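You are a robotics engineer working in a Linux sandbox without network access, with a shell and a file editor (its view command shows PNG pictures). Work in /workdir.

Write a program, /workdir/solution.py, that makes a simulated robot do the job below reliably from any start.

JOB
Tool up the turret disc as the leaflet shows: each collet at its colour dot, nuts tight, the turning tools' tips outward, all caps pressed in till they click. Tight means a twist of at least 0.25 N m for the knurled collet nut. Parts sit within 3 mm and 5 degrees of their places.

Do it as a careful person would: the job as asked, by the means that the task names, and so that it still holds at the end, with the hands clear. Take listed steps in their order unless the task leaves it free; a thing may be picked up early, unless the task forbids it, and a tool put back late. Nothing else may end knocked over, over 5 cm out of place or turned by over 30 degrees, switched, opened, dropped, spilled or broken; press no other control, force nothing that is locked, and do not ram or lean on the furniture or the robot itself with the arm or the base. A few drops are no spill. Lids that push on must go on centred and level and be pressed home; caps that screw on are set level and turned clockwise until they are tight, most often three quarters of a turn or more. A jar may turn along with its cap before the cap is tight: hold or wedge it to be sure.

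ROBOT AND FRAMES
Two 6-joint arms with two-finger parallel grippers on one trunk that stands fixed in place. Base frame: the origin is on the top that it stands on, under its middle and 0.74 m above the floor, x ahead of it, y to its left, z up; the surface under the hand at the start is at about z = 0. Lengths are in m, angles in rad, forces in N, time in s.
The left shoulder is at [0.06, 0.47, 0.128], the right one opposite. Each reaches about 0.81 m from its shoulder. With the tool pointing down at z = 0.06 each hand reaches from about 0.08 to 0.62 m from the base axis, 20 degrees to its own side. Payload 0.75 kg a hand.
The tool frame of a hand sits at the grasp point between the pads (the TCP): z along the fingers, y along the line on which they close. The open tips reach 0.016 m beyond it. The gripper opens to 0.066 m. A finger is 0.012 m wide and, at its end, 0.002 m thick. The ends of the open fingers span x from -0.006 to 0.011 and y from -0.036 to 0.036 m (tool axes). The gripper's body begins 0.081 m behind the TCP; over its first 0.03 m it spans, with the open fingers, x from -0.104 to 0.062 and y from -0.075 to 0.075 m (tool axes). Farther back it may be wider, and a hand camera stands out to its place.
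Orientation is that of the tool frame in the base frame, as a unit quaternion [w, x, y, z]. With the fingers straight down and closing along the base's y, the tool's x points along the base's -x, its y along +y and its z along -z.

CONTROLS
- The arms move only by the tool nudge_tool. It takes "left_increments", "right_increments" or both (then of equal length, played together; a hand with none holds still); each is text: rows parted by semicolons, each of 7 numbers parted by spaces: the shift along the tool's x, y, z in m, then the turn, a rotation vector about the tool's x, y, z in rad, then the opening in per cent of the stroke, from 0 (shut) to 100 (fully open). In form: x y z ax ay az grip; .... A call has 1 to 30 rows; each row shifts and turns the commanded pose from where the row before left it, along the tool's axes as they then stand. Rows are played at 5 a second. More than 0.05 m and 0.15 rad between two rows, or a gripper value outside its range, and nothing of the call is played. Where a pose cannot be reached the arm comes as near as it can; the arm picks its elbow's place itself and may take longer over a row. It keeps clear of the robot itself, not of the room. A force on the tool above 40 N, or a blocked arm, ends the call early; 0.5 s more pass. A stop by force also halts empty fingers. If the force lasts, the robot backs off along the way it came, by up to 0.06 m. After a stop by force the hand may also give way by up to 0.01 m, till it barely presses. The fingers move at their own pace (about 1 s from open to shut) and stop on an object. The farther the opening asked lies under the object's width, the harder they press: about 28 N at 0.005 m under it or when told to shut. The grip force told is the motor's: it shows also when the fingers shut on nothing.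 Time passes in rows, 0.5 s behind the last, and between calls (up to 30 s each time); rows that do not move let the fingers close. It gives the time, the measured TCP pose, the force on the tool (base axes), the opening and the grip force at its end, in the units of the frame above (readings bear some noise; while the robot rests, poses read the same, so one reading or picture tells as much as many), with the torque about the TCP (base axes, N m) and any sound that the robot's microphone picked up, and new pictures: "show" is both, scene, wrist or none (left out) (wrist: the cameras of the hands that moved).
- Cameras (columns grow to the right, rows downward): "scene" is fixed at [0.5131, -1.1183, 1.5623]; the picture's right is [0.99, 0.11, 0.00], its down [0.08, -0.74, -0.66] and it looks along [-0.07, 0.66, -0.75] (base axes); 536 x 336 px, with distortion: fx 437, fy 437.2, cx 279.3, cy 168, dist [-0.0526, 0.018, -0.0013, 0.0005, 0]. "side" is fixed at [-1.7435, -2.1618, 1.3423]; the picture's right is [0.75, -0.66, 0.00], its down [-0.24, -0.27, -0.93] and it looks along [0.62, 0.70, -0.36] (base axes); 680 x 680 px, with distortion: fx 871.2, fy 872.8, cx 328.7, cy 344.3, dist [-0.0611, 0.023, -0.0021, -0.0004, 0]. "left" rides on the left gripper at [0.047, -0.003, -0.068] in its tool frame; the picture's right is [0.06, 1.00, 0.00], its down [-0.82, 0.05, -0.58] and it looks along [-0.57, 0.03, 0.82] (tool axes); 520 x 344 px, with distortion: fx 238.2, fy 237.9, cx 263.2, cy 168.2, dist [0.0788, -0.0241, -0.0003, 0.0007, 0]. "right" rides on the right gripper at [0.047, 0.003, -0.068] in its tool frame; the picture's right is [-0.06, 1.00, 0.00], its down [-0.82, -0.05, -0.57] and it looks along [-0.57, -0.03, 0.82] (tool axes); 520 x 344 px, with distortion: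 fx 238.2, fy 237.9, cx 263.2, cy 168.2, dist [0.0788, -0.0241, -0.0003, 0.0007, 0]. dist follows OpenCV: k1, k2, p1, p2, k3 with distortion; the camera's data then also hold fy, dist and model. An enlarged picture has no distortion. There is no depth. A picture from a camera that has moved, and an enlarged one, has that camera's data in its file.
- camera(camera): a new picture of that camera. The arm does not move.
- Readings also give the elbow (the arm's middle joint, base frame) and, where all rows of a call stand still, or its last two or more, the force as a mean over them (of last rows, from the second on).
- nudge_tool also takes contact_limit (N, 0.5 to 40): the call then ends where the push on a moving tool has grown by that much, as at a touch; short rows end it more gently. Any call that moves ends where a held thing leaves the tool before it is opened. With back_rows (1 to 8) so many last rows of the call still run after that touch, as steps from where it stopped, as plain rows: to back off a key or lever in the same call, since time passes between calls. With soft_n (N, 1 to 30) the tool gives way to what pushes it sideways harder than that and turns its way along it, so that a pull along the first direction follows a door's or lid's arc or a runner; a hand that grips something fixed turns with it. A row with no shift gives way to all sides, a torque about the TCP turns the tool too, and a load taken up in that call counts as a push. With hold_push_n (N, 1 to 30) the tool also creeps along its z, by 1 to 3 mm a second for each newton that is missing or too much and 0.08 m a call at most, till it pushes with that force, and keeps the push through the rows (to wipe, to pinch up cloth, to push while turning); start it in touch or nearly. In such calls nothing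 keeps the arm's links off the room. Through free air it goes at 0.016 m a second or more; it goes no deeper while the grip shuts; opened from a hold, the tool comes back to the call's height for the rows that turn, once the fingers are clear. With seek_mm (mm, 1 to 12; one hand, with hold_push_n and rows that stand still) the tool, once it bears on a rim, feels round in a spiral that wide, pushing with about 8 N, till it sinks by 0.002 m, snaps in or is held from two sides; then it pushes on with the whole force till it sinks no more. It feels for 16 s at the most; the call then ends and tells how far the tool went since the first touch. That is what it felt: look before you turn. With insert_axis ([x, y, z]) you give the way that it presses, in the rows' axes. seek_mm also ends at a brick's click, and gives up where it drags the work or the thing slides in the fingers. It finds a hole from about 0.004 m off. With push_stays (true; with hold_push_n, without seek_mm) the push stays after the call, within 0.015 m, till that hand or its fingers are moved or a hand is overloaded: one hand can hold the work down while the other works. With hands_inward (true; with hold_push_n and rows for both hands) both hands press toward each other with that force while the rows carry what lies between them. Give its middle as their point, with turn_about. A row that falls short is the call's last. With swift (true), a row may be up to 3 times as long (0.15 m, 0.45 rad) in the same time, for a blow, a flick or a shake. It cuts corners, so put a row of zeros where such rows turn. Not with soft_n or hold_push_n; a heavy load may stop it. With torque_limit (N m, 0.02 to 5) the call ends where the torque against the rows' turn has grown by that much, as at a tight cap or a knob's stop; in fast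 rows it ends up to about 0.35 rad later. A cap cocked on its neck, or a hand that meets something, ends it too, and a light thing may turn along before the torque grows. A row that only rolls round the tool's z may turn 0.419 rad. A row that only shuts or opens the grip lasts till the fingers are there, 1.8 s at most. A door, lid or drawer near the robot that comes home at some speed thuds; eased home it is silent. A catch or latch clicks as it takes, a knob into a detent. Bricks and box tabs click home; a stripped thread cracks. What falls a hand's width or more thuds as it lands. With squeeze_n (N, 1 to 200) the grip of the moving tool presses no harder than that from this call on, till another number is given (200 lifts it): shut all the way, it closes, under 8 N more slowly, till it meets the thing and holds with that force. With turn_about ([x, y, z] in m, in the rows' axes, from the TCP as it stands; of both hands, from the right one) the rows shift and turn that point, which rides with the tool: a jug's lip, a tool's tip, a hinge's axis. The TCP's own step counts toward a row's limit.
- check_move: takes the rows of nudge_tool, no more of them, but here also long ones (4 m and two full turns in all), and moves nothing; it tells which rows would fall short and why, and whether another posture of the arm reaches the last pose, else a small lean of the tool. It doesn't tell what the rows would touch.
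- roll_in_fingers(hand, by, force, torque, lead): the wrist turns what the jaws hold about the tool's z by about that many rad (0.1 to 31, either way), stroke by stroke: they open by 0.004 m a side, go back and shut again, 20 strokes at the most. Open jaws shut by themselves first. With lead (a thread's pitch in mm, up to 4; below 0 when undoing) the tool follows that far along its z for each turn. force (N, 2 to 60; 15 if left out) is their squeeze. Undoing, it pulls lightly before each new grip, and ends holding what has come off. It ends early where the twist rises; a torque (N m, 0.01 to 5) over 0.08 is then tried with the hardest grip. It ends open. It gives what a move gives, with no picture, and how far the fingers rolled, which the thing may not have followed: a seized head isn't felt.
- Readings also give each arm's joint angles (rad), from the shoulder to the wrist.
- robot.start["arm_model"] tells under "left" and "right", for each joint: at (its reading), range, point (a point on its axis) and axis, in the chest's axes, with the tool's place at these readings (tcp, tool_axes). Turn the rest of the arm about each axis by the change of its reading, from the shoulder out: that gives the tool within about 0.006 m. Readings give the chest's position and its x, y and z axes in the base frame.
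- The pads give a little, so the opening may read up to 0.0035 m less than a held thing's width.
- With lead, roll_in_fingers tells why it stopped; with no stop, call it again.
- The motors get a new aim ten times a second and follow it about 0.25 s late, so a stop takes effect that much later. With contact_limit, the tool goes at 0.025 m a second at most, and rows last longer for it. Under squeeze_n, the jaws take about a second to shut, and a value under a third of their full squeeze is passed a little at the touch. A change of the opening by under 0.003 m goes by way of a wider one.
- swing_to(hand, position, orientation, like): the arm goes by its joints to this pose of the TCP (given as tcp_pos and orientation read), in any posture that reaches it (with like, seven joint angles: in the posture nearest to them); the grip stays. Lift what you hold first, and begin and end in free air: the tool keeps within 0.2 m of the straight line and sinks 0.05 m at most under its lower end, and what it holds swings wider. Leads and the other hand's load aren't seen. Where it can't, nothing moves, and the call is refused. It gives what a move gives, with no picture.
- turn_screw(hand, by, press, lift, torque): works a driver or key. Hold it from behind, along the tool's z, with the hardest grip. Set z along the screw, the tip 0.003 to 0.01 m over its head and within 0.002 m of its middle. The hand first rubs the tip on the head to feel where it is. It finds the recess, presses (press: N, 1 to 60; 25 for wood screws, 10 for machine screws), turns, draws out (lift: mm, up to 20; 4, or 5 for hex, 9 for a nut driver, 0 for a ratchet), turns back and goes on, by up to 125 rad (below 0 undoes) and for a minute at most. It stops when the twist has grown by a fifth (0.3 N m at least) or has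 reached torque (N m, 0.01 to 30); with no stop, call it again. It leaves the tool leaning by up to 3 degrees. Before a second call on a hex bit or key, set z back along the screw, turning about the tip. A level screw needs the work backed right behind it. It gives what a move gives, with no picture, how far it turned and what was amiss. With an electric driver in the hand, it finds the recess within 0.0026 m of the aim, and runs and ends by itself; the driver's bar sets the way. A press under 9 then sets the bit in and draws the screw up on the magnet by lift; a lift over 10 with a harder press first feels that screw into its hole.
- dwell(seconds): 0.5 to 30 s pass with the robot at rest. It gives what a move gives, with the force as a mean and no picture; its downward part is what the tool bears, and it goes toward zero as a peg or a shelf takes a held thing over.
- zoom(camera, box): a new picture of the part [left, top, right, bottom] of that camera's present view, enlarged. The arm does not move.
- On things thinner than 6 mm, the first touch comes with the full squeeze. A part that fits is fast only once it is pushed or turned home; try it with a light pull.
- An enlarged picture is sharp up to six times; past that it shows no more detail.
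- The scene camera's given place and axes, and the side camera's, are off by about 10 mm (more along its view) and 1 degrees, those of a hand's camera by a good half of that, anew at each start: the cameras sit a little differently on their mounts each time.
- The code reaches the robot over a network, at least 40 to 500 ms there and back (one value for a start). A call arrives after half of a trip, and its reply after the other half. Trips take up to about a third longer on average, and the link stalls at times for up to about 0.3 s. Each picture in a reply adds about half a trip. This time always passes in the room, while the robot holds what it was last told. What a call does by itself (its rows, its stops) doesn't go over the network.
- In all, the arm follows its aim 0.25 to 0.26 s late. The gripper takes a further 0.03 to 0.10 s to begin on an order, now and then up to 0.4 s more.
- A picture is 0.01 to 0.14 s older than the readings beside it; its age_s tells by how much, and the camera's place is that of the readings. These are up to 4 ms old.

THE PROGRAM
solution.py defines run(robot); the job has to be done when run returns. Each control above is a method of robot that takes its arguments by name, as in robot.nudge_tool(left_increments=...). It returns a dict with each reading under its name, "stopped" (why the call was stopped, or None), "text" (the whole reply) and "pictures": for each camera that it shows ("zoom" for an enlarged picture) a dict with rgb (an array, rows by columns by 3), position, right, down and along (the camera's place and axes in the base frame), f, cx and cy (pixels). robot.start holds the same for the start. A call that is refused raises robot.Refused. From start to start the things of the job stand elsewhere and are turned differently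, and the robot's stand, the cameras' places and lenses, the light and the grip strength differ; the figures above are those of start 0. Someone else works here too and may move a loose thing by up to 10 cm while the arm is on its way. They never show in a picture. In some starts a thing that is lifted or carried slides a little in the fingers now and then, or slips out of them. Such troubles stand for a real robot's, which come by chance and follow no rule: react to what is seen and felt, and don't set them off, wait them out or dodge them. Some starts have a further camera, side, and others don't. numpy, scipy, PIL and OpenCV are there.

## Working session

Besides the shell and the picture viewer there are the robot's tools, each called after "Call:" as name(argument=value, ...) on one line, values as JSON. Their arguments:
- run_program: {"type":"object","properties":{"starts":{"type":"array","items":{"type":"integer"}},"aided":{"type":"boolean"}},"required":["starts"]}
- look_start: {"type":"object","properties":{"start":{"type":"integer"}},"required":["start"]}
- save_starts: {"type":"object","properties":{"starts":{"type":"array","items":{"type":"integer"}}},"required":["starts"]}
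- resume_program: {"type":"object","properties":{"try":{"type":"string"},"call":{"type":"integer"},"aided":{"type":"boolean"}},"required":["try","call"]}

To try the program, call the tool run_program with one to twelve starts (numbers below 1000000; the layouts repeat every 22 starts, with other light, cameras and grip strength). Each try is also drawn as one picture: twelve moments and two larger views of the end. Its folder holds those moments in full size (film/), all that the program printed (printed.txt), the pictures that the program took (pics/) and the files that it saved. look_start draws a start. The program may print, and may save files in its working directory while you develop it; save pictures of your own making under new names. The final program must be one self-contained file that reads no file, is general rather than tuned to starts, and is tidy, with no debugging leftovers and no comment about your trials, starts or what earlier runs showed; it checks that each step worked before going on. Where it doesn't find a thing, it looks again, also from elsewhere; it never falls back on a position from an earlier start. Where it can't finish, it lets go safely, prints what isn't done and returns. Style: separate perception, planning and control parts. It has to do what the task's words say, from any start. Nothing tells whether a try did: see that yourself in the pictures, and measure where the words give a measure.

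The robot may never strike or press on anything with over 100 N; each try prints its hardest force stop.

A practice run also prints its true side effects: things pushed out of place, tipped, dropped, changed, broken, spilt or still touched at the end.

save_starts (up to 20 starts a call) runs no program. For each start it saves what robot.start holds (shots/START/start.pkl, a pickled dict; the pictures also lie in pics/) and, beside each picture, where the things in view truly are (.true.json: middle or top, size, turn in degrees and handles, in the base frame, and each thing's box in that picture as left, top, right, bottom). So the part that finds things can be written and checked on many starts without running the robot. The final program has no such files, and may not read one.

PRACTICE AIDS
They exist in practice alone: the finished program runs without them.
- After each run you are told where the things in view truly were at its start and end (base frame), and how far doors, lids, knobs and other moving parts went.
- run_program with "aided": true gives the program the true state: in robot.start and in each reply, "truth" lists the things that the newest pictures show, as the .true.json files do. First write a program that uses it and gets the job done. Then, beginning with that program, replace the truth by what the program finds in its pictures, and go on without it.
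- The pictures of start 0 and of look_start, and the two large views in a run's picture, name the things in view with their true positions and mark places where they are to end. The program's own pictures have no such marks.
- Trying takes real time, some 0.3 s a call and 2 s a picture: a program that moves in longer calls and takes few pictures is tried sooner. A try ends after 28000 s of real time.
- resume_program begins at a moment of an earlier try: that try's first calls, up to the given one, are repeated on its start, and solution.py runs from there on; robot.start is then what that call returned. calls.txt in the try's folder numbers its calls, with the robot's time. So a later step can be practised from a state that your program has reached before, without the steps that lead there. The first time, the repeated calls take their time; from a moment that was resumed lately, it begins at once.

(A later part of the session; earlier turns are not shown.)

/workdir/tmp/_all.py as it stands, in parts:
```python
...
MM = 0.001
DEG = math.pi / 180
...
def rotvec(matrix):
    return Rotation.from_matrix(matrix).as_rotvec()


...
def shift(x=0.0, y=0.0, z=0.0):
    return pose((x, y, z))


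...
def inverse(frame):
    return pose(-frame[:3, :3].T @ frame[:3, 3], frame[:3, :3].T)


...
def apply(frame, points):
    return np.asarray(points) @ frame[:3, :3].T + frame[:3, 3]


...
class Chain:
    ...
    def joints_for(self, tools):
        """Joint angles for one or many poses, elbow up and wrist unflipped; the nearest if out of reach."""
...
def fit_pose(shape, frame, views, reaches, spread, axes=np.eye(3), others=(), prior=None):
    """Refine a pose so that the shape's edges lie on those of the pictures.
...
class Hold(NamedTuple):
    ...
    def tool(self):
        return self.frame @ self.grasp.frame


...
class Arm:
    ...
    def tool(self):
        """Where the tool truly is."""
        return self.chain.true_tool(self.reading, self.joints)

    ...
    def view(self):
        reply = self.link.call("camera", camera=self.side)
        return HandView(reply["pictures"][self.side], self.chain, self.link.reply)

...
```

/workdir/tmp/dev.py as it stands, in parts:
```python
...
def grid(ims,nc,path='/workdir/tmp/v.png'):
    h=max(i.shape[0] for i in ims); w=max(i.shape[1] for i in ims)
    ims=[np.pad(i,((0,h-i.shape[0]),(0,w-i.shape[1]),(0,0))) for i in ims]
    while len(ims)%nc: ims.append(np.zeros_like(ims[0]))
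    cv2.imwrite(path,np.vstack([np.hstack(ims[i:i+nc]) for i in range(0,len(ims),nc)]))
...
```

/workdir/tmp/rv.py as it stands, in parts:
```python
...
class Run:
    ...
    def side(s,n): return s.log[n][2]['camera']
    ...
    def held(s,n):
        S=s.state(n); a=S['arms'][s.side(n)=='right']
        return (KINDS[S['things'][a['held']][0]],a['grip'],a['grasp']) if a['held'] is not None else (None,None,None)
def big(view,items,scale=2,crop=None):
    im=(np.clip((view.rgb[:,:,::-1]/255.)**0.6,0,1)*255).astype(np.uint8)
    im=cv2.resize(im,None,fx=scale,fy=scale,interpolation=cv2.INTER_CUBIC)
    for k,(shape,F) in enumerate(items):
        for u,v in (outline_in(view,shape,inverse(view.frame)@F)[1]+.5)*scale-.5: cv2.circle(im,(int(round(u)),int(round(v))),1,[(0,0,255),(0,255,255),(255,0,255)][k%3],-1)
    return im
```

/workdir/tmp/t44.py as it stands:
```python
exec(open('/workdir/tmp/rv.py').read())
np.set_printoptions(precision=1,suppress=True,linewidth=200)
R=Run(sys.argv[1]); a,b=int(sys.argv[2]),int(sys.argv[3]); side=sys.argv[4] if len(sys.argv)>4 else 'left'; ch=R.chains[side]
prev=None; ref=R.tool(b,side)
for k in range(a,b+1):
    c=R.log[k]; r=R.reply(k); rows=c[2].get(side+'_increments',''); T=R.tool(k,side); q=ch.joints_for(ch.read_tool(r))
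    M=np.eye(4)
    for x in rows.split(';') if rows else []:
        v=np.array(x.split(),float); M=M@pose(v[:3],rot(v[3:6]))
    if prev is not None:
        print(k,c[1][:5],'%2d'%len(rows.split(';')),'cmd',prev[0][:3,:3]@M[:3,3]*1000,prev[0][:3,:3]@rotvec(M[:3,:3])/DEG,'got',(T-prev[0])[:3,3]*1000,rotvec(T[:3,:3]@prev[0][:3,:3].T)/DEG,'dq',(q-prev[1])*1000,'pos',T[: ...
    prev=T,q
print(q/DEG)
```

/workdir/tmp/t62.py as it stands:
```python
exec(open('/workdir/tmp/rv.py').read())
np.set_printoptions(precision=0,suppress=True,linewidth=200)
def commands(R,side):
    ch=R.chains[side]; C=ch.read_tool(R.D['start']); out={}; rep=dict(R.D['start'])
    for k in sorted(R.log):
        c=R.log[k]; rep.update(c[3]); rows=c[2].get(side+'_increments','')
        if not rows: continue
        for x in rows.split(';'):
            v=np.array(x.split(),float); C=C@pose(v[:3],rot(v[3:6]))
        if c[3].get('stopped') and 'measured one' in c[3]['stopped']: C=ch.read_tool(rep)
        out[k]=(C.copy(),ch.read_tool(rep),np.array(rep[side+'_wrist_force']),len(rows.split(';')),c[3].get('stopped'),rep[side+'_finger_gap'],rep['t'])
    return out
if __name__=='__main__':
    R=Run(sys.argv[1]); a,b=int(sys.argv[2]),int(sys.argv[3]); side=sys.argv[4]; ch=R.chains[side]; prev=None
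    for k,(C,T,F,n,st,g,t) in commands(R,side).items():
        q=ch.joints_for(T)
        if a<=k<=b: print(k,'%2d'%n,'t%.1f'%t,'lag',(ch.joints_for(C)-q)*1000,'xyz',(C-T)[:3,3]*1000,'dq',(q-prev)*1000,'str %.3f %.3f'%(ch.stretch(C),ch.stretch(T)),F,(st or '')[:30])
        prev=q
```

View /workdir/tmp/v.png

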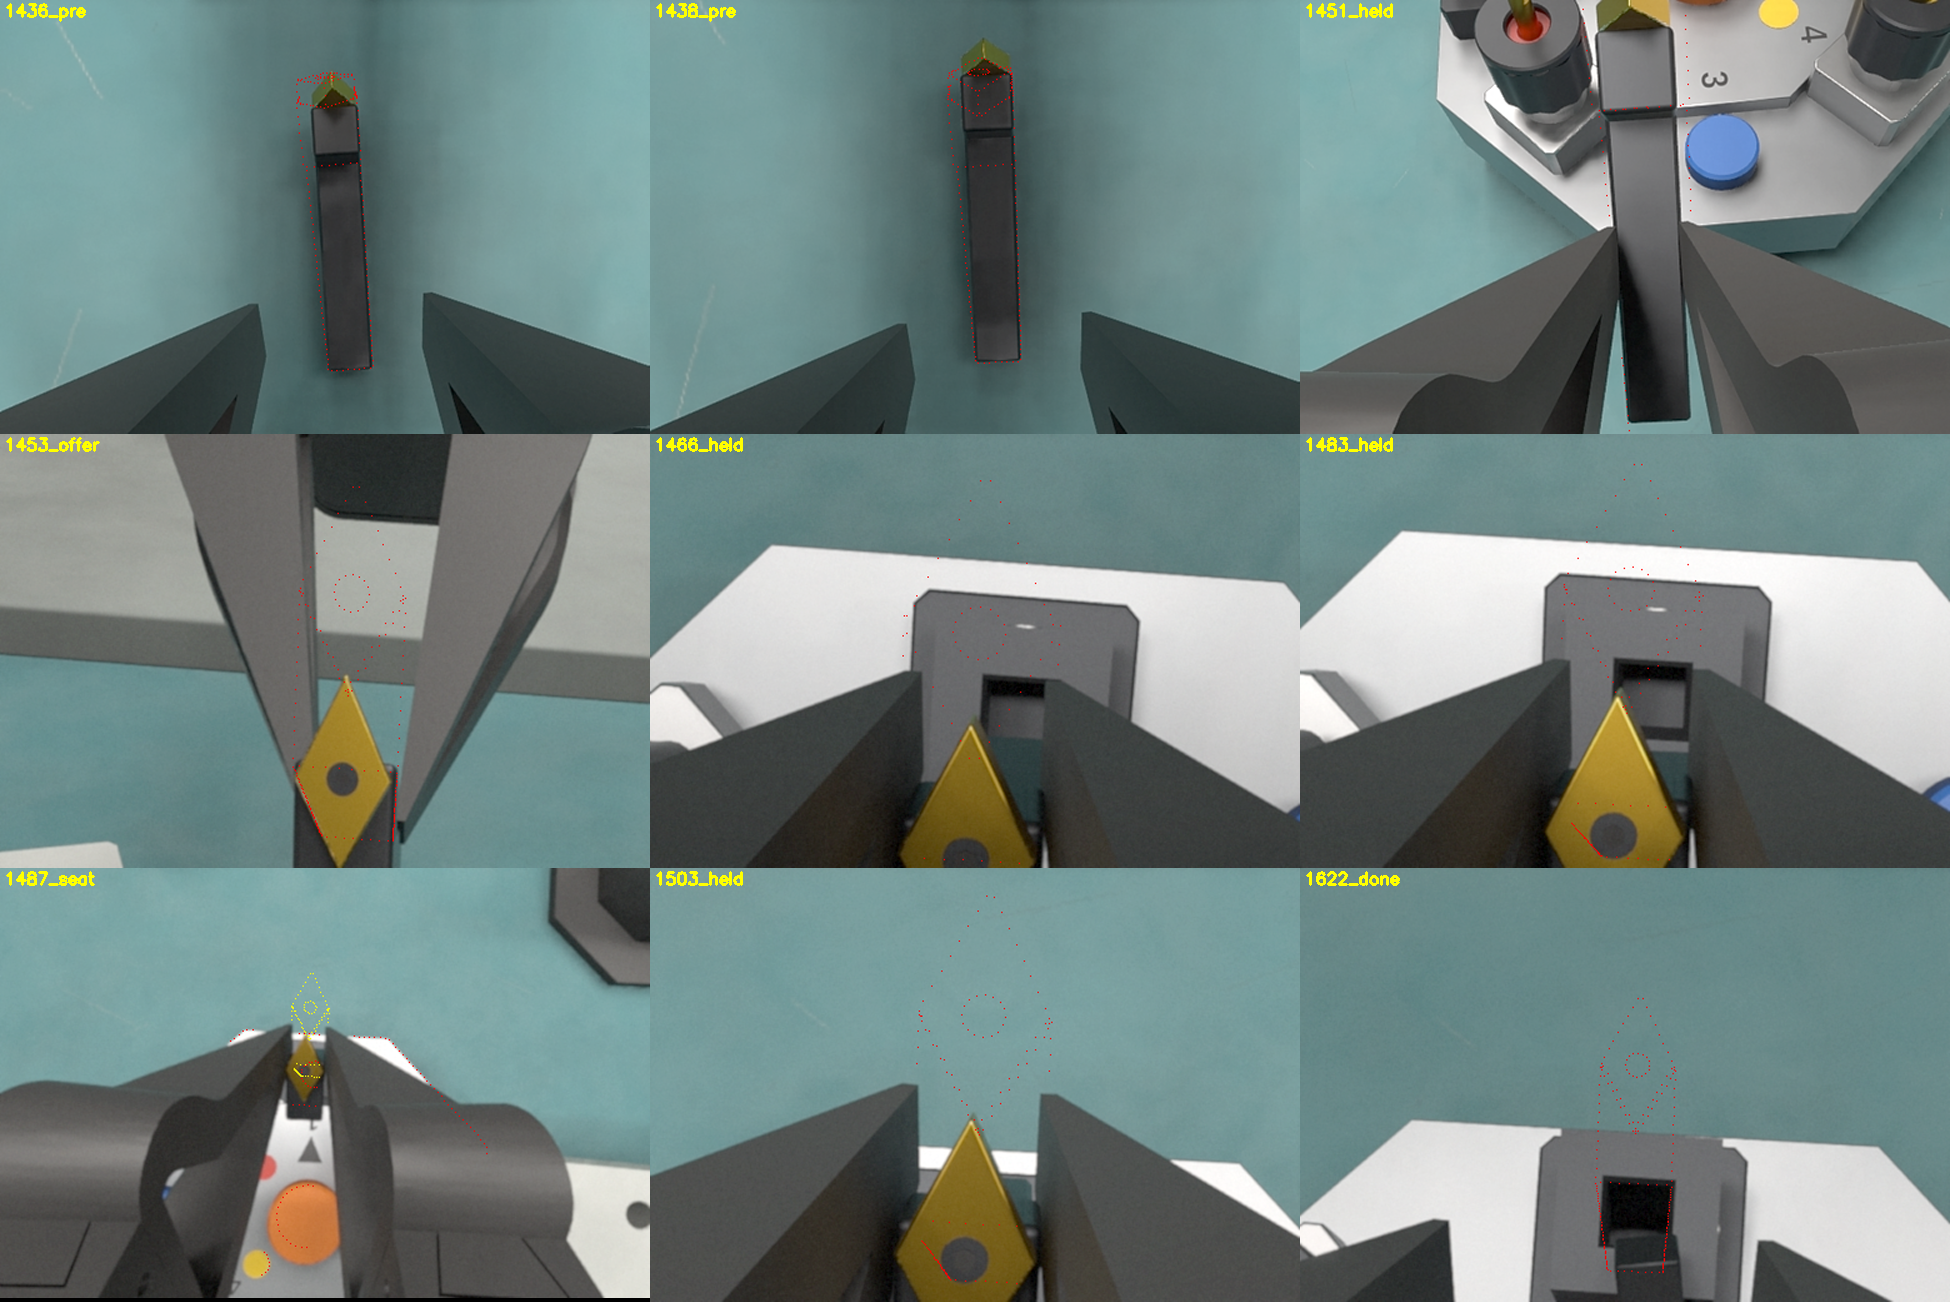

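```bash
cd /workdir; cat > tmp/t67.py <<'E'
exec(open('/workdir/tmp/t64.py').read().split("for name,a,b")[0])
R=Run('035_start137'); ims=[]
for n in (624,661):
    v=R.view(n); kind,grip,g=R.held(n); tool=R.tool(n); res=[]
    for x,y,z in itertools.product((-4,-2,0,2,4),(-2,0,2),(-6,-3,0,3,6)):
        f=fit_pose(kind.shape,tool@shift(x*MM,y*MM,z*MM)@grip,[v],np.array((3,2,1.4,1,.7,.5))*MM,[3*MM,3*MM,3*MM,3*DEG,4*DEG,3*DEG],tool[:3,:3])
        G=inverse(tool)@f.frame; res.append((f.support,(apply(G,kind.shape.middle)-apply(grip,kind.shape.middle))/MM,rotvec(G[:3,:3]@grip[:3,:3].T)/DEG,f.frame))
    res.sort(key=lambda r:-r[0])
    for r in res[:12:3]: print(n,'%.2f'%r[0],r[1],r[2])
    ims.append(big(v,[(kind.shape,res[0][3]),(kind.shape,tool@grip)],2))
grid(ims,2)
E
python tmp/t67.py
```

```text
624 0.57 [ 0.11  1.31 -0.98] [ 0.19  0.12 -0.37]
624 0.35 [ 0.18  1.31 -1.26] [-0.28 -0.52 -0.26]
624 0.33 [-0.32  1.47  0.69] [ 0.02 -2.03 -0.34]
624 0.31 [-0.21  1.18  0.75] [-1.43  0.02 -0.08]
661 0.57 [-0.    1.54 -1.7 ] [ 0.   -0.23 -0.46]
661 0.54 [ 0.08  1.65 -1.79] [-0.16 -0.2  -0.55]
661 0.33 [-0.47  1.69  0.09] [-0.25 -2.29 -0.32]
661 0.28 [ 1.09  0.64 -5.21] [-0.8  -0.58 -0.98]
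```

View /workdir/tmp/v.png

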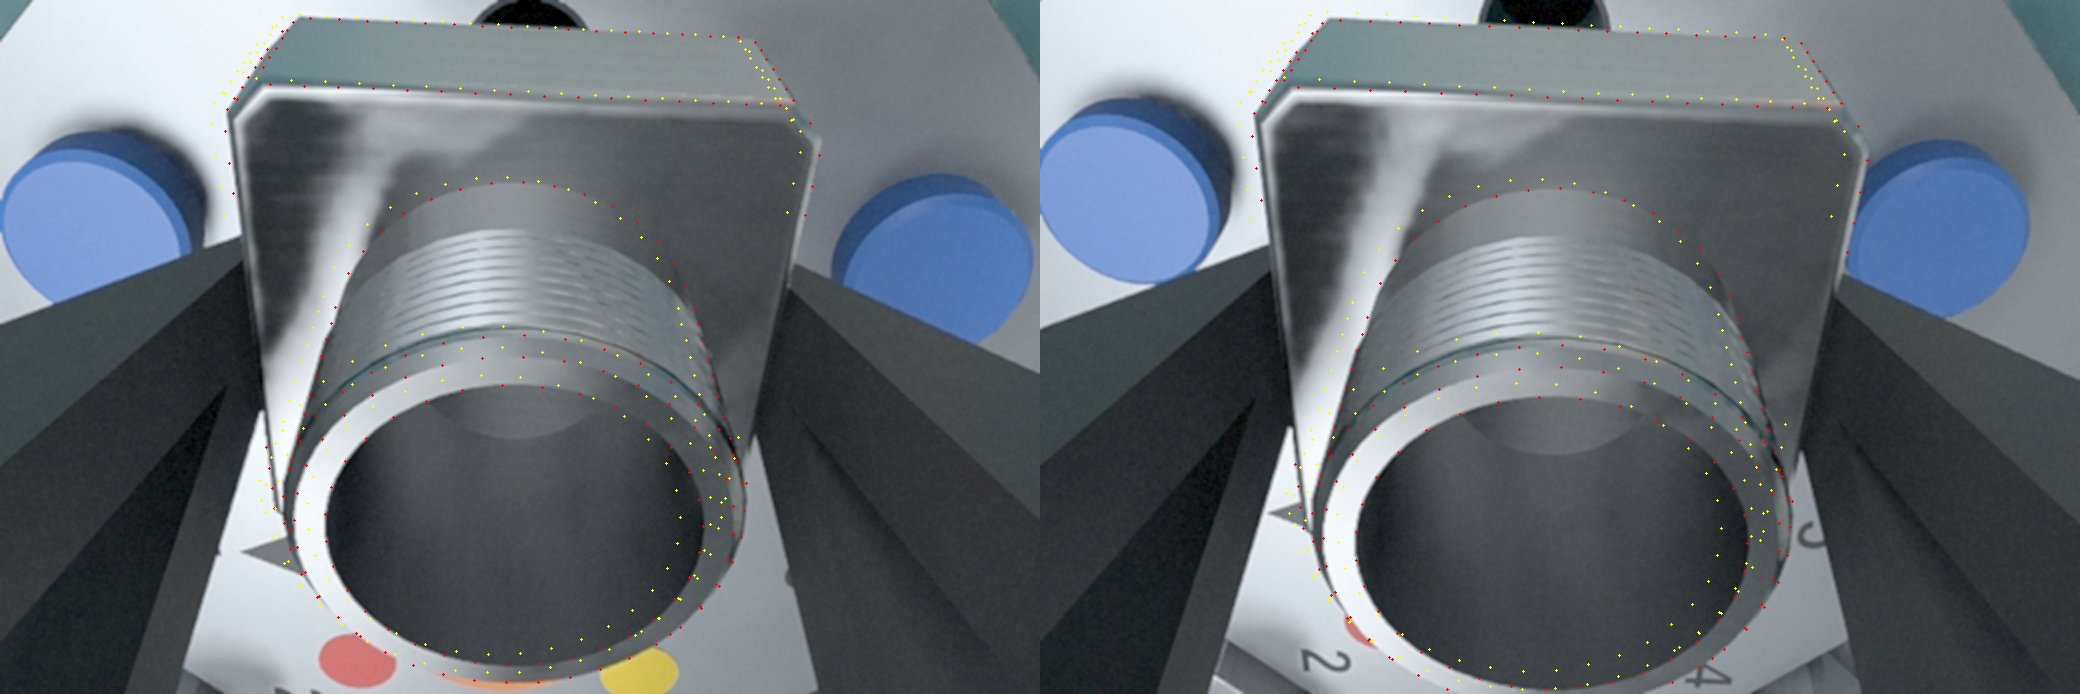

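```bash
cd /workdir; awk '/== the nut at station 4/{f=1} /stroke/{if(f)exit} f' runs/035_start134/dev.txt | grep -v "seat " | cut -c1-250; awk '/== the nut at station 2/{f=1} /stroke/{if(f)exit} f' runs/035_start136/dev.txt | grep -v "seat "| cut -c1-250; grep -B6 -A12 "does not come up" runs/035_start136/dev.txt | cut -c1-200; grep -h "TROUBLE" runs/035_start13[468]/dev.txt | cut -c1-150
```

```text
[1014] == the nut at station 4 t=1390 real 959
[1014] pick nut [221.2 -76.5  14.2] up 1.0 l p-14 h7 w41 c0.0 o58
[1017]  pre 0.75 [-2.7  1.3  0.4]
[1023]  grabbed gap 41.4 [-2.   0.5 -0.8  0.3  1.  -0.8]
[1028] insert the nut at station 4 l p-13 h9 w41 c0.5 o58
[1030]  held 0.53/132 [-0.2  0.2 -0.6] [ 0.2  0.4 -0.1]
[1052]  lower False (0.3, 0) -0.2,0.9,85 0.2,-1.2,77 -0.1,-1.8,69 0.2,-1.0,63 0.5,0.3,56 0.8,0.3,48 0.5,0.2,42 -0.7,0.2,33 0.1,0.1,33 0.9,0.2,33 0.6,0.7,31 -0.0,0.7,27 0.4,0.6,24 -0.6,0.6,19 1.1,0.5,18 1.8,0.5,18 1.6,0.5,15 2.4,0.4,12(6N) 3.6,0.7,10(
[1061]  held 0.33/129 [-0.5 -0.2 -0.6] [ 0.1 13.6 -0.1]
[1080]  lower False (0.3, 0) 0.2,0.7,83 1.0,-0.0,79 0.7,-0.2,73 -0.3,-0.3,65 0.6,-0.4,62 0.7,-0.6,57 0.1,-0.8,51 1.0,-0.7,45 0.0,-0.1,39 0.4,-0.2,32 -0.1,-0.2,30 0.6,0.4,27 0.5,0.3,23 1.0,0.4,19 0.2,0.2,16 0.2,0.4,13(4N)
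[1089]  held 0.54/125 [0.2 0.4 0.2] [ 0.6  0.6 -0.6]
[1103]  lower False (0.3, 0) 0.3,2.2,86 -0.6,0.7,78 0.4,0.3,74 -0.3,0.2,67 -0.2,0.0,63 1.5,0.2,62 -0.3,0.6,53 0.7,1.1,51 0.8,0.7,44 -0.1,0.6,38 -1.7,0.5,37
[1111]  held 0.53/126 [0.  0.5 0.1] [ 0.5 -0.1 -0.5]
[1127]  lower False (1.5, 0) 1.4,0.4,84 0.9,0.2,78 1.0,0.0,73 1.4,-0.1,69 1.6,-0.2,64 1.2,-0.4,58 2.1,-0.8,55 2.0,-1.1,50 1.8,0.0,43 1.7,-0.0,36 0.9,-0.1,30 0.8,0.1,27 -1.4,0.2,25
[1135]  held 0.55/125 [-0.1  0.2 -0.3] [ 0.5  0.1 -0.5]
[1135] insert the nut at station 4 l p-28 h8 w41 c1.3 o58
[1137]  held 0.54/125 [0.1 0.4 0.3] [ 0.5 -0.1 -0.5]
[1149]  lower False (0.3, 0) -0.0,2.0,85 0.5,2.1,81 0.3,0.6,75 -0.1,0.6,69 0.7,0.4,66 1.3,0.1,61 0.1,-0.0,54 0.6,-0.3,51 -2.0,-0.1,49
[1154]  held 0.53/126 [0.  0.5 0. ] [ 0.5  0.1 -0.5]
[1162]  lower False (0.3, 0) -0.0,-0.6,80 0.0,-0.2,74 0.5,1.0,70 -1.4,1.1,69
[1166]  held 0.55/126 [-0.   0.3 -0.4] [ 0.5  0.  -0.5]
[1173]  lower False (0.3, 0) 0.9,0.8,81 1.1,0.5,75 -1.0,0.6,75
[1176]  held 0.55/125 [-0.6  0.4 -0.8] [ 0.5 -0.1 -0.5]
[1195]  lower False (1.5, 0) 1.6,0.6,84 1.3,0.7,79 1.5,0.1,74 2.0,0.0,69 1.5,-0.4,64 1.5,0.2,58 1.9,0.5,54 1.4,0.6,49 1.5,0.5,43 1.5,0.2,37 2.0,0.4,30 1.1,0.1,26 1.8,0.2,23 1.4,0.2,18 1.9,-0.4,15 3.5,-0.0,14(6N)
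[1204]  held 0.51/128 [0.6 0.1 1.1] [ 0.5  2.6 -0.5]
[1224]  lower True (-1.1, 0) -1.3,-0.9,82 -0.7,0.5,79 -1.4,1.5,73 -1.0,1.3,69 -1.6,1.0,64 -0.4,0.6,62 -0.7,-1.2,57 -1.3,-1.0,51 -1.1,-1.1,43 -1.3,-1.8,37 -1.0,1.1,30 -1.0,0.8,27 -1.4,0.9,23 -0.2,0.7,19 -1.5,0.1,14 -1.1,-0.2,11 -0.6,-0.1,6(4N)
[1231]  done 0.63 [-0.5 -0.2  5.4] tilt 0.2
[1233]  done 0.63 [-0.  -0.2  5.7] tilt 0.6
[922] == the nut at station 2 t=1378 real 952
[922] pick nut [ 233.2 -220.    13.4] up 1.0 r p-14 h10 w41 c0.1 o58
[925]  pre 0.67 [ 1.6 -0.2  0.5]
[931]  grabbed gap 40.6 [-0.2 -0.1 -0.   0.5  0.1 -0.3]
[935] insert the nut at station 2 r p-14 h10 w41 c0.3 o58
[937]  held 0.58/127 [ 0.3 -0.2 -0.7] [-0.4  0.9  0.2]
[958]  lower False (0.3, 0) 0.2,-1.2,73 -0.2,-0.5,63 -0.9,-0.1,55 1.7,-1.1,54 1.5,-0.8,48 -0.7,0.4,38 0.5,-0.5,34 0.1,-0.1,31 1.4,-0.8,31 1.0,-1.5,27 -0.8,-0.8,21 0.1,-0.9,20 -0.1,-0.9,18 0.0,0.3,16 1.1,0.3,14 2.2,-0.1,13(6N) 3.3,0.1,13(6N) 4.9,0.5,1
[967]  held 0.58/125 [ 0.4 -0.2 -0.7] [-0.   9.7  0. ]
[980]  lower False (0.3, 0) -0.6,0.0,84 0.2,-1.2,81 0.2,-1.0,75 -0.3,-0.6,68 0.7,-0.9,65 1.6,0.3,60 0.4,1.4,52 0.2,-0.3,47 -0.0,-0.4,40 -0.9,0.1,39
[987]  held 0.56/126 [ 0.  -0.1  0.1] [-0.1  0.1  0.1]
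[1000]  lower False (0.3, 0) 0.0,-0.5,83 -0.1,-0.6,77 1.5,-1.1,75 0.3,-0.2,66 0.5,-0.9,62 0.3,-0.7,57 0.6,-0.8,52 0.5,-0.5,46 0.3,-0.2,40 -0.3,0.3,39
[1006]  held 0.57/125 [-0.5  0.7 -0.6] [ 0.1  0.1 -0.1]
[1017]  lower False (1.5, 0) 0.4,-1.1,85 1.1,-1.5,82 2.1,-0.5,76 1.7,0.4,69 2.1,0.4,64 1.7,0.8,58 1.3,-0.4,53 -0.6,0.6,51
[1022]  held 0.59/123 [ 0.3 -0.1 -0.1] [-0.1  0.   0.1]
[1043]  lower True (-1.1, 0) -0.7,0.7,83 -0.7,0.1,77 -1.3,1.1,70 0.0,0.2,68 -1.1,1.0,61 -0.8,-0.6,58 -0.5,-1.3,52 -1.9,-0.4,44 -1.3,-0.7,38 -0.6,-1.0,32 -1.6,-0.4,27 -1.0,0.8,24 0.0,0.9,21 -0.6,1.2,18 -1.4,0.7,14 -2.1,0.5,9 -1.3,0.2,7(8N) -1.0,0.1,6(
[1050]  done 0.57 [ 0.1 -0.3  6.2] tilt 0.3
[1053]  done 0.64 [-0.2 -0.3  5.7] tilt 0.7
[523] == the green collet at station 7 t=708 real 464
[523] pick green collet [ 337.6 -228.1   36.4] up 1.0 l p-59 h22 w25 c2.6 o41
[526]  pre 0.55 [ 3.7 -8.2  0.5]
[526] pick green collet [ 341.3 -236.3   36.8] up 1.0 l p-59 h24 w25 c2.8 o41
[528]  pre 0.49 [-2.8  3.9  0.3]
[534]  grabbed gap 23.8 [-0.6 -0.9 -0.2 -0.1  0.2 -0. ]
[538] TROUBLE the green collet does not come up
[543] set down [460. 720.   0.] up 1.0 l p-59 h25 w25 c1.0 o41
[546]  held 0.39/56 [ 0.3  0.1 -2.8] [ 0.1  0.2 -0.5]
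[564] pick green collet [464.7 720.7  17.5] up 1.0 l p0 h27 w25 c0.0 o41
[566]  pre 0.65 [-1.5  2.9 -0.2]
[573]  grabbed gap 23.5 [-0.  -1.5 -0.1 -0.1 -0.7 -0.1]
[578] insert the green collet at station 7 l p0 h27 w25 c0.0 o41
[580]  held 0.56/131 [0.9 0.3 1.1] [ 0.  -0.6 -0. ]
[582]  seat disc 0.77/106 [-0.2 -0.2  0.3]
[583]  seat collet holder 0.51/202 [ 0.8 -0.3 -0.7]
[593]  lower True (0.3, 0) -3.6,0.9,40 0.2,1.4,35 3.1,1.2,34 2.1,1.1,30 -0.5,-0.3,24 -0.0,-0.4,22 0.6,-0.5,19 0.9,-0.6,12 0.5,-0.4,5 0.1,0.1,1(15N)
[600]  done 0.68 [ 0.2 -0.   1.1] tilt 1.3
[600] == the spot drill at station 2 t=811 real 536
[347] TROUBLE the collet holder is not where it was seen
[705] TROUBLE the twist drill is not where it was seen
[1627] TROUBLE the facing tool is not in its seat
[538] TROUBLE the green collet does not come up
[1149] TROUBLE the fingers shut to 0 mm on the facing tool
[469] TROUBLE the left arm was stopped on its way: stopped in row 9 (left hand): the force on the tool passed its limit at 40 N (the readings are from
[474] TROUBLE the left arm was stopped on its way: stopped in row 4 (left hand): the force on the tool passed its limit at 40 N (the readings are from
[482] TROUBLE the left arm was stopped on its way: stopped in row 4 (left hand): the force on the tool passed its limit at 40 N (the readings are from
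[483] TROUBLE the left arm was stopped on its way: stopped in row 4 (left hand): the force on the tool passed its limit at 40 N (the readings are from
[484] TROUBLE the left arm was stopped on its way: stopped in row 3 (left hand): the force on the tool passed its limit at 40 N (the readings are from
[485] TROUBLE the left arm was stopped on its way: stopped in row 3 (left hand): the force on the tool passed its limit at 40 N (the readings are from
[490] TROUBLE the left arm was stopped on its way: stopped in row 3 (left hand): the force on the tool passed its limit at 40 N (the readings are from
[714] TROUBLE the spot drill is not where it was seen
```

```bash
cd /workdir; cat > tmp/t68.py <<'E'
exec(open('/workdir/tmp/t62.py').read().split("if __name__")[0])
np.set_printoptions(precision=1,suppress=True,linewidth=200)
for name in sys.argv[1:]:
    R=Run(name)
    for side in('left','right'):
        ch=R.chains[side]; prev=None; rows=[]
        for k,(C,T,F,n,st,g,t) in commands(R,side).items():
            q=ch.joints_for(T); op=float(R.log[k][2][side+'_increments'].split()[-1])
            if prev is not None: rows.append((k,n,st,op==0 and 44<g*1000<48,ch.joints_for(C)-q,q-prev,q,np.linalg.norm((T[:3,3]-ch.shoulder)[:2])))
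            prev=q
        out=[]
        for j in (0,1,2,3,4,5):
            P=[]
            for i,a in enumerate(rows):
                for b in rows[i+1:i+14]:
                    if b[2] or np.abs(b[6]-a[6]).max()>0.35 or a[3]!=b[3]: break
                    if a[1]<=3 and b[1]<=3 and a[5][j]*b[5][j]<0 and min(abs(a[5][j]),abs(b[5][j]))>0.005 and not a[2]:
                        P.append((a[7],a[3],np.sign(a[5][j])*(a[4][j]-b[4][j])/2*1000)); break
            P=np.array(P).reshape(-1,3)
            if j==1: out.append('j2 '+' '.join('%s%.2f:%.0f(%d)'%('H' if h else '',lo,np.median(P[s,2]),s.sum()) for h in(0,1) for lo in(0.2,0.3,0.4,0.5,0.6) for s in[(P[:,1]==h)&(P[:,0]>=lo)&(P[:,0]<lo+.1)] if s.sum()>1))
            elif len(P): out.append('j%d %.1f(%d)'%(j+1,np.median(P[:,2]),len(P)))
        print(name[-3:],side[0],' | '.join(out))
E
python tmp/t68.py 035_start134 035_start136 035_start137 035_start138; python tmp/t44.py 035_start136 533 539 left | sed 's/  */ /g';  python tmp/t44.py 035_start134 1166 1174 left | sed 's/  */ /g'
```

```text
134 l j1 2.2(15) | j2 0.20:10(15) 0.30:13(44) 0.40:15(9) 0.50:16(15) | j3 8.6(347) | j4 2.2(53) | j5 4.1(419) | j6 3.3(199)
134 r j2 0.30:11(7) 0.40:16(10) 0.50:16(14) 0.60:14(3) | j3 7.9(79) | j4 1.8(56) | j5 6.0(129) | j6 1.0(69)
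136 l j1 0.9(5) | j2 0.20:9(5) 0.30:10(24) 0.40:15(18) 0.50:15(5) H0.30:15(4) | j3 6.8(122) | j4 8.4(10) | j5 5.2(153) | j6 3.9(29)
136 r j1 3.6(3) | j2 0.20:13(8) 0.40:13(31) 0.50:15(7) | j3 7.7(155) | j4 3.1(58) | j5 5.2(197) | j6 2.1(87)
137 l j1 0.8(3) | j2 0.20:6(11) 0.40:12(8) 0.50:-8(7) H0.40:-4(22) H0.50:1(3) H0.60:4(12) | j3 7.5(264) | j4 -0.2(16) | j5 4.5(312) | j6 2.6(38)
137 r j1 -0.2(2) | j2 0.30:13(10) 0.40:17(6) 0.60:17(2) H0.50:16(6) | j3 8.0(92) | j4 3.1(28) | j5 5.7(137) | j6 2.8(29)
138 l j1 2.3(4) | j2 0.20:8(5) 0.30:11(5) 0.40:10(8) 0.50:17(4) 0.60:16(14) H0.60:8(2) | j3 5.2(98) | j4 5.1(39) | j5 4.1(109) | j6 4.5(71)
138 r j1 -4.5(3) | j2 0.30:10(11) 0.40:14(24) 0.50:10(2) 0.60:16(7) | j3 7.0(140) | j4 5.5(29) | j5 4.6(212) | j6 3.2(54)
534 nudge 1 cmd [0. 0. 0.] [0. 0. 0.] got [ 0. 0. -0.4] [ 0.1 -0. 0.1] dq [-0.4 1.5 -2.1 0.6 2.4 0.3] pos [ 333.3 -227.4 54.8] F [-3.6 14.4 2.8] 
535 nudge 1 cmd [-0.5 -0.3 14. ] [0. 0. 0.] got [0.5 0.3 3.9] [ 1.1 0.3 -0. ] dq [ 0.8 2.1 -27.8 -59. 32.5 67.7] pos [ 333.8 -227.1 58.7] F [-3. 10.5 -0.8] 
536 nudge 1 cmd [-0.9 -0.9 14. ] [0. 0. 0.] got [-1.4 1.6 -0.7] [ 1. 0.4 -0. ] dq [ -1. -3.2 -1.3 -28. 17.3 29.6] pos [ 332.4 -225.5 57.9] F [ 0.1 -0.7 -5.1] 
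537 nudge 1 cmd [ 0.5 -2.7 13.9] [0. 0. 0.] got [ 1. -0.9 11.1] [0.1 0. 0.1] dq [ 0.4 -3. -32.9 -38.2 31.3 44. ] pos [ 333.4 -226.4 69.1] F [ 0.2 0.6 -7. ] 
538 nudge 1 cmd [ -0.7 1.6 -20.7] [0. 0. 0.] got [ 1.4 -1.9 2.2] [-1.5 -0.5 0.3] dq [ 0.1 0.6 5.9 41.3 -23.1 -48.3] pos [ 334.8 -228.3 71.3] F [ 1.6 -8.8 0.2] 
539 nudge 1 cmd [-0.4 -0.4 12. ] [0. 0. 0.] got [-1.1 1.5 -3.6] [ 1.1 0.3 -0.3] dq [ 0.4 0.2 1.2 -26.6 10.3 32.6] pos [ 333.8 -226.8 67.7] F [ 0.3 -2.1 -6. ] 
[-73. 61.2 37.8 35.9 29.1 -44.3]
1167 nudge 3 cmd [ -0.6 2.9 -38.8] [0.6 0.3 0.3] got [ -0. -0.2 -32. ] [ 0.2 -0.1 -0.1] dq [ -0.9 1.3 104. 3.4 -103.6 -1. ] pos [437.3 81.4 205. ] F [ 3.5 -2.9 2. ] 
1168 camer 1 cmd [0. 0. 0.] [0. 0. 0.] got [0. 0. 0.] [0. 0. 0.] dq [0. 0. 0. 0. 0. 0.] pos [437.3 81.4 205. ] F [ 3.5 -2.9 2. ] 
1169 zoom 1 cmd [0. 0. 0.] [0. 0. 0.] got [0. 0. 0.] [0. 0. 0.] dq [0. 0. 0. 0. 0. 0.] pos [437.3 81.4 205. ] F [ 3.5 -2.9 2. ] 
1170 nudge 1 cmd [ 0.7 -0.9 -7. ] [0. 0. 0.] got [ 0.4 -1. -3.9] [-0.2 -0.2 -0.1] dq [ -0.4 1.5 12.4 -0.7 -18.7 1.1] pos [437.7 80.4 201.1] F [ 2. -2.5 2.4] 
1171 nudge 1 cmd [ 0.2 0.1 -7. ] [0. 0. 0.] got [ 0.2 -0.6 -5.2] [-0.1 -0.2 -0. ] dq [ -1. 1.3 16.6 2. -21.5 -1.1] pos [437.9 79.8 195.9] F [ 0.8 -0.7 2.7] 
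1172 nudge 1 cmd [-0.1 0.8 -7. ] [0. 0. 0.] got [ 0. -0.3 -6. ] [-0. 0. -0.1] dq [ -0.2 2.7 16. -0.3 -18.7 0.5] pos [437.9 79.5 189.9] F [1.2 0.5 3. ] 
1173 nudge 1 cmd [ 0.4 -0.8 5.9] [0. 0. 0.] got [-1.2 1.3 -0.8] [0.4 0.4 0.1] dq [-0.1 0.3 -1.1 0.2 11.7 -1.2] pos [436.7 80.8 189. ] F [-8.1 8.5 -4.2] 
1174 nudge 1 cmd [-0.2 0.1 2.5] [0. 0. 0.] got [ 0.6 -0.6 3. ] [ 0. -0. -0.1] dq [ 0.2 2.1 -13.3 -0.5 11.4 2. ] pos [437.3 80.3 192. ] F [-7.9 7.9 -5.3] 
[-45.5 18.1 77. -1.8 55.1 -0.5]
```

```bash
cd /workdir; cat > tmp/t69.py <<'E'
import re,sys,glob,numpy as np,collections
ENT={'orange':8.5,'blue':11,'collet':32,'turning':32,'red':24,'yellow':24,'green':24,'spot':35.4,'twist':35.4,'reamer':35.4,'nut':17,'facing':24,'threading':24}
out=collections.defaultdict(list)
for d in sys.argv[1:]:
    cur=None
    for l in open(d+'/dev.txt'):
        m=re.match(r'\[(\d+)\] insert the (\w+) .*([lr]) p(-?\d+) h',l)
        if m: cur=m.group(2),m.group(3),int(m.group(4))
        m=re.match(r'\[(\d+)\]  lower (True|False) \(.*?\)(.*)',l)
        if m and cur and m.group(3).strip():
            P=np.array([[float(x) for x in re.sub(r'\(.*','',t).split(',')] for t in m.group(3).split()]); e=ENT[cur[0]]
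            k=np.argmax(P[:,2]<e-1.5) if (P[:,2]<e-1.5).any() else len(P)-1
            if P[k,2]>e+4: continue
            k=k if m.group(2)=='True' else min(k,int(np.argmax(P[:,2]<P[:,2].min()+2.5)))
            g={'red':'collets','yellow':'collets','green':'collets','spot':'drills','twist':'drills','reamer':'drills','facing':'tools','threading':'tools','collet':'holders','turning':'holders'}.get(cur[0],cur[0])
            out[g].append((cur[2],m.group(2)[0],P[k,0],P[k,1],P[k,2]))
for g,v in out.items():
    print(g)
    for t in 'TF': print('  ',t,' '.join('p%d(%.1f,%.1f%s)'%(p,x,y,'' if t=='T' else '@%d'%z) for p,ok,x,y,z in sorted(v) if ok==t))
E
python tmp/t69.py runs/035_* runs/034_* runs/033_*
```

```text
orange
   T p-8(0.4,0.0) p0(-0.9,0.2) p0(-0.6,0.0) p0(0.4,0.6) p0(0.6,-0.2) p0(0.8,-0.9)
   F 
blue
   T p-5(1.0,0.9) p-4(0.8,0.3) p0(-0.1,0.3) p0(-0.0,-0.1) p0(0.0,0.4) p0(0.1,0.2) p0(0.3,-1.0) p0(0.6,-0.3) p0(0.6,0.2) p0(0.7,0.1) p0(0.7,0.2) p1(0.4,-0.1) p5(-0.5,0.0) p6(-0.5,0.2) p9(-0.4,-0.0) p9(-0.0,0.4) p10(0.5,-0.1) p24(-0.4,-0.6)
   F p-4(-0.7,2.4@12) p0(-0.7,0.3@12) p0(0.2,-0.6@9) p0(1.2,0.3@12) p5(0.0,0.6@13) p5(0.7,-0.1@10) p5(0.7,0.1@10) p5(1.1,-0.1@11) p6(0.8,-0.1@15) p9(0.4,0.4@10) p24(-0.2,1.2@11)
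holders
   T p-24(0.7,0.2) p-20(1.3,0.2) p-19(0.2,0.3) p-15(1.7,0.6) p-10(1.1,0.4) p-9(0.1,-0.3) p-9(0.3,0.3) p-8(0.2,0.6) p-3(0.1,-0.6) p-1(0.6,-0.0) p0(-0.1,-0.2) p0(-0.0,-0.8) p0(0.0,-0.6) p0(0.0,0.4) p0(0.2,0.6) p0(0.3,0.2) p0(0.5,-0.3) p0(0.6,-0.4) p0(0.7,-0.6) p0(0.8,0.3) p0(0.9,-0.2) p0(1.0,0.5) p0(1.3,0.0) p1(-0.2,0.4) p1(0.6,-0.6) p25(-0.1,0.6) p29(-0.8,0.6) p30(-0.2,0.1) p39(-0.4,0.1) p40(1.3,-0.3)
   F p-25(-1.8,-0.5@32) p-25(-0.5,1.2@34) p-25(-0.1,1.7@32) p-25(1.2,0.6@32) p-25(1.5,0.4@30) p-24(1.2,-0.0@34) p-19(-0.2,0.8@33) p-19(0.6,0.9@32) p-19(1.2,0.2@33) p-19(1.6,-0.7@35) p-9(-1.8,0.7@34) p-9(1.0,-1.0@32) p-9(1.9,-0.2@30) p-9(2.0,0.0@33) p0(-2.0,0.4@30) p0(-1.7,0.5@28) p0(-0.4,1.9@29) p0(-0.2,0.5@29) p0(0.3,0.5@30) p0(0.4,-0.3@29) p0(0.8,0.4@31) p0(2.3,0.4@29) p0(2.6,0.7@30) p1(0.7,0.7@31) p30(-1.1,-0.1@31) p30(-0.8,-3.0@33)
collets
   T p-20(1.7,0.0) p-15(1.1,-0.4) p-9(-0.3,0.2) p-9(0.1,0.4) p-1(0.2,-0.5) p0(-0.7,-0.1) p0(-0.4,0.1) p0(-0.0,-0.4) p0(0.2,0.2) p0(0.5,-0.3) p24(-0.4,1.2) p24(1.1,-0.6) p25(-0.7,-0.1) p25(1.1,-0.5) p49(0.5,0.3) p49(1.1,-1.0) p50(-0.2,0.6) p50(0.2,-1.4)
   F p-9(-1.9,2.3@25) p50(-1.0,1.1@26) p50(-0.5,-2.6@22)
drills
   T p-20(0.7,0.2) p-15(-0.4,-0.3) p-14(-0.3,-0.3) p0(0.9,0.1) p29(-0.5,0.8) p29(0.2,1.1) p29(1.3,0.7) p30(0.9,1.2) p39(-0.3,1.1) p49(-0.6,1.5) p49(0.3,0.4) p59(-1.1,0.3) p60(0.2,-0.3) p60(1.5,-0.1)
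   F p29(-2.1,0.0@30) p29(0.6,-0.7@36) p49(0.0,0.5@31) p59(-0.4,-2.8@34) p59(-0.3,-1.1@32) p59(3.8,-1.3@35) p66(-0.2,-0.9@37) p66(-0.0,-1.0@38)
nut
   T p-28(-1.5,0.1) p-19(1.1,0.2) p-14(-1.4,0.7) p-8(0.1,0.6) p-3(0.1,-0.1) p0(0.6,0.2) p1(1.4,0.4) p30(-0.3,-0.5) p30(0.1,0.2) p40(0.7,0.5)
   F p-28(1.9,-0.4@15) p-14(1.1,0.3@14) p-13(0.2,0.4@13) p-13(1.6,0.5@15)
tools
   T p-9(0.9,-0.2) p39(0.3,-0.4) p60(1.1,-0.4)
   F p24(-1.5,-1.2@27) p38(-1.5,0.1@22) p38(0.3,-0.4@21) p38(0.3,0.1@20) p38(0.7,-0.8@21) p38(0.7,0.8@21) p38(1.3,0.1@22) p60(0.1,1.1@21)
```

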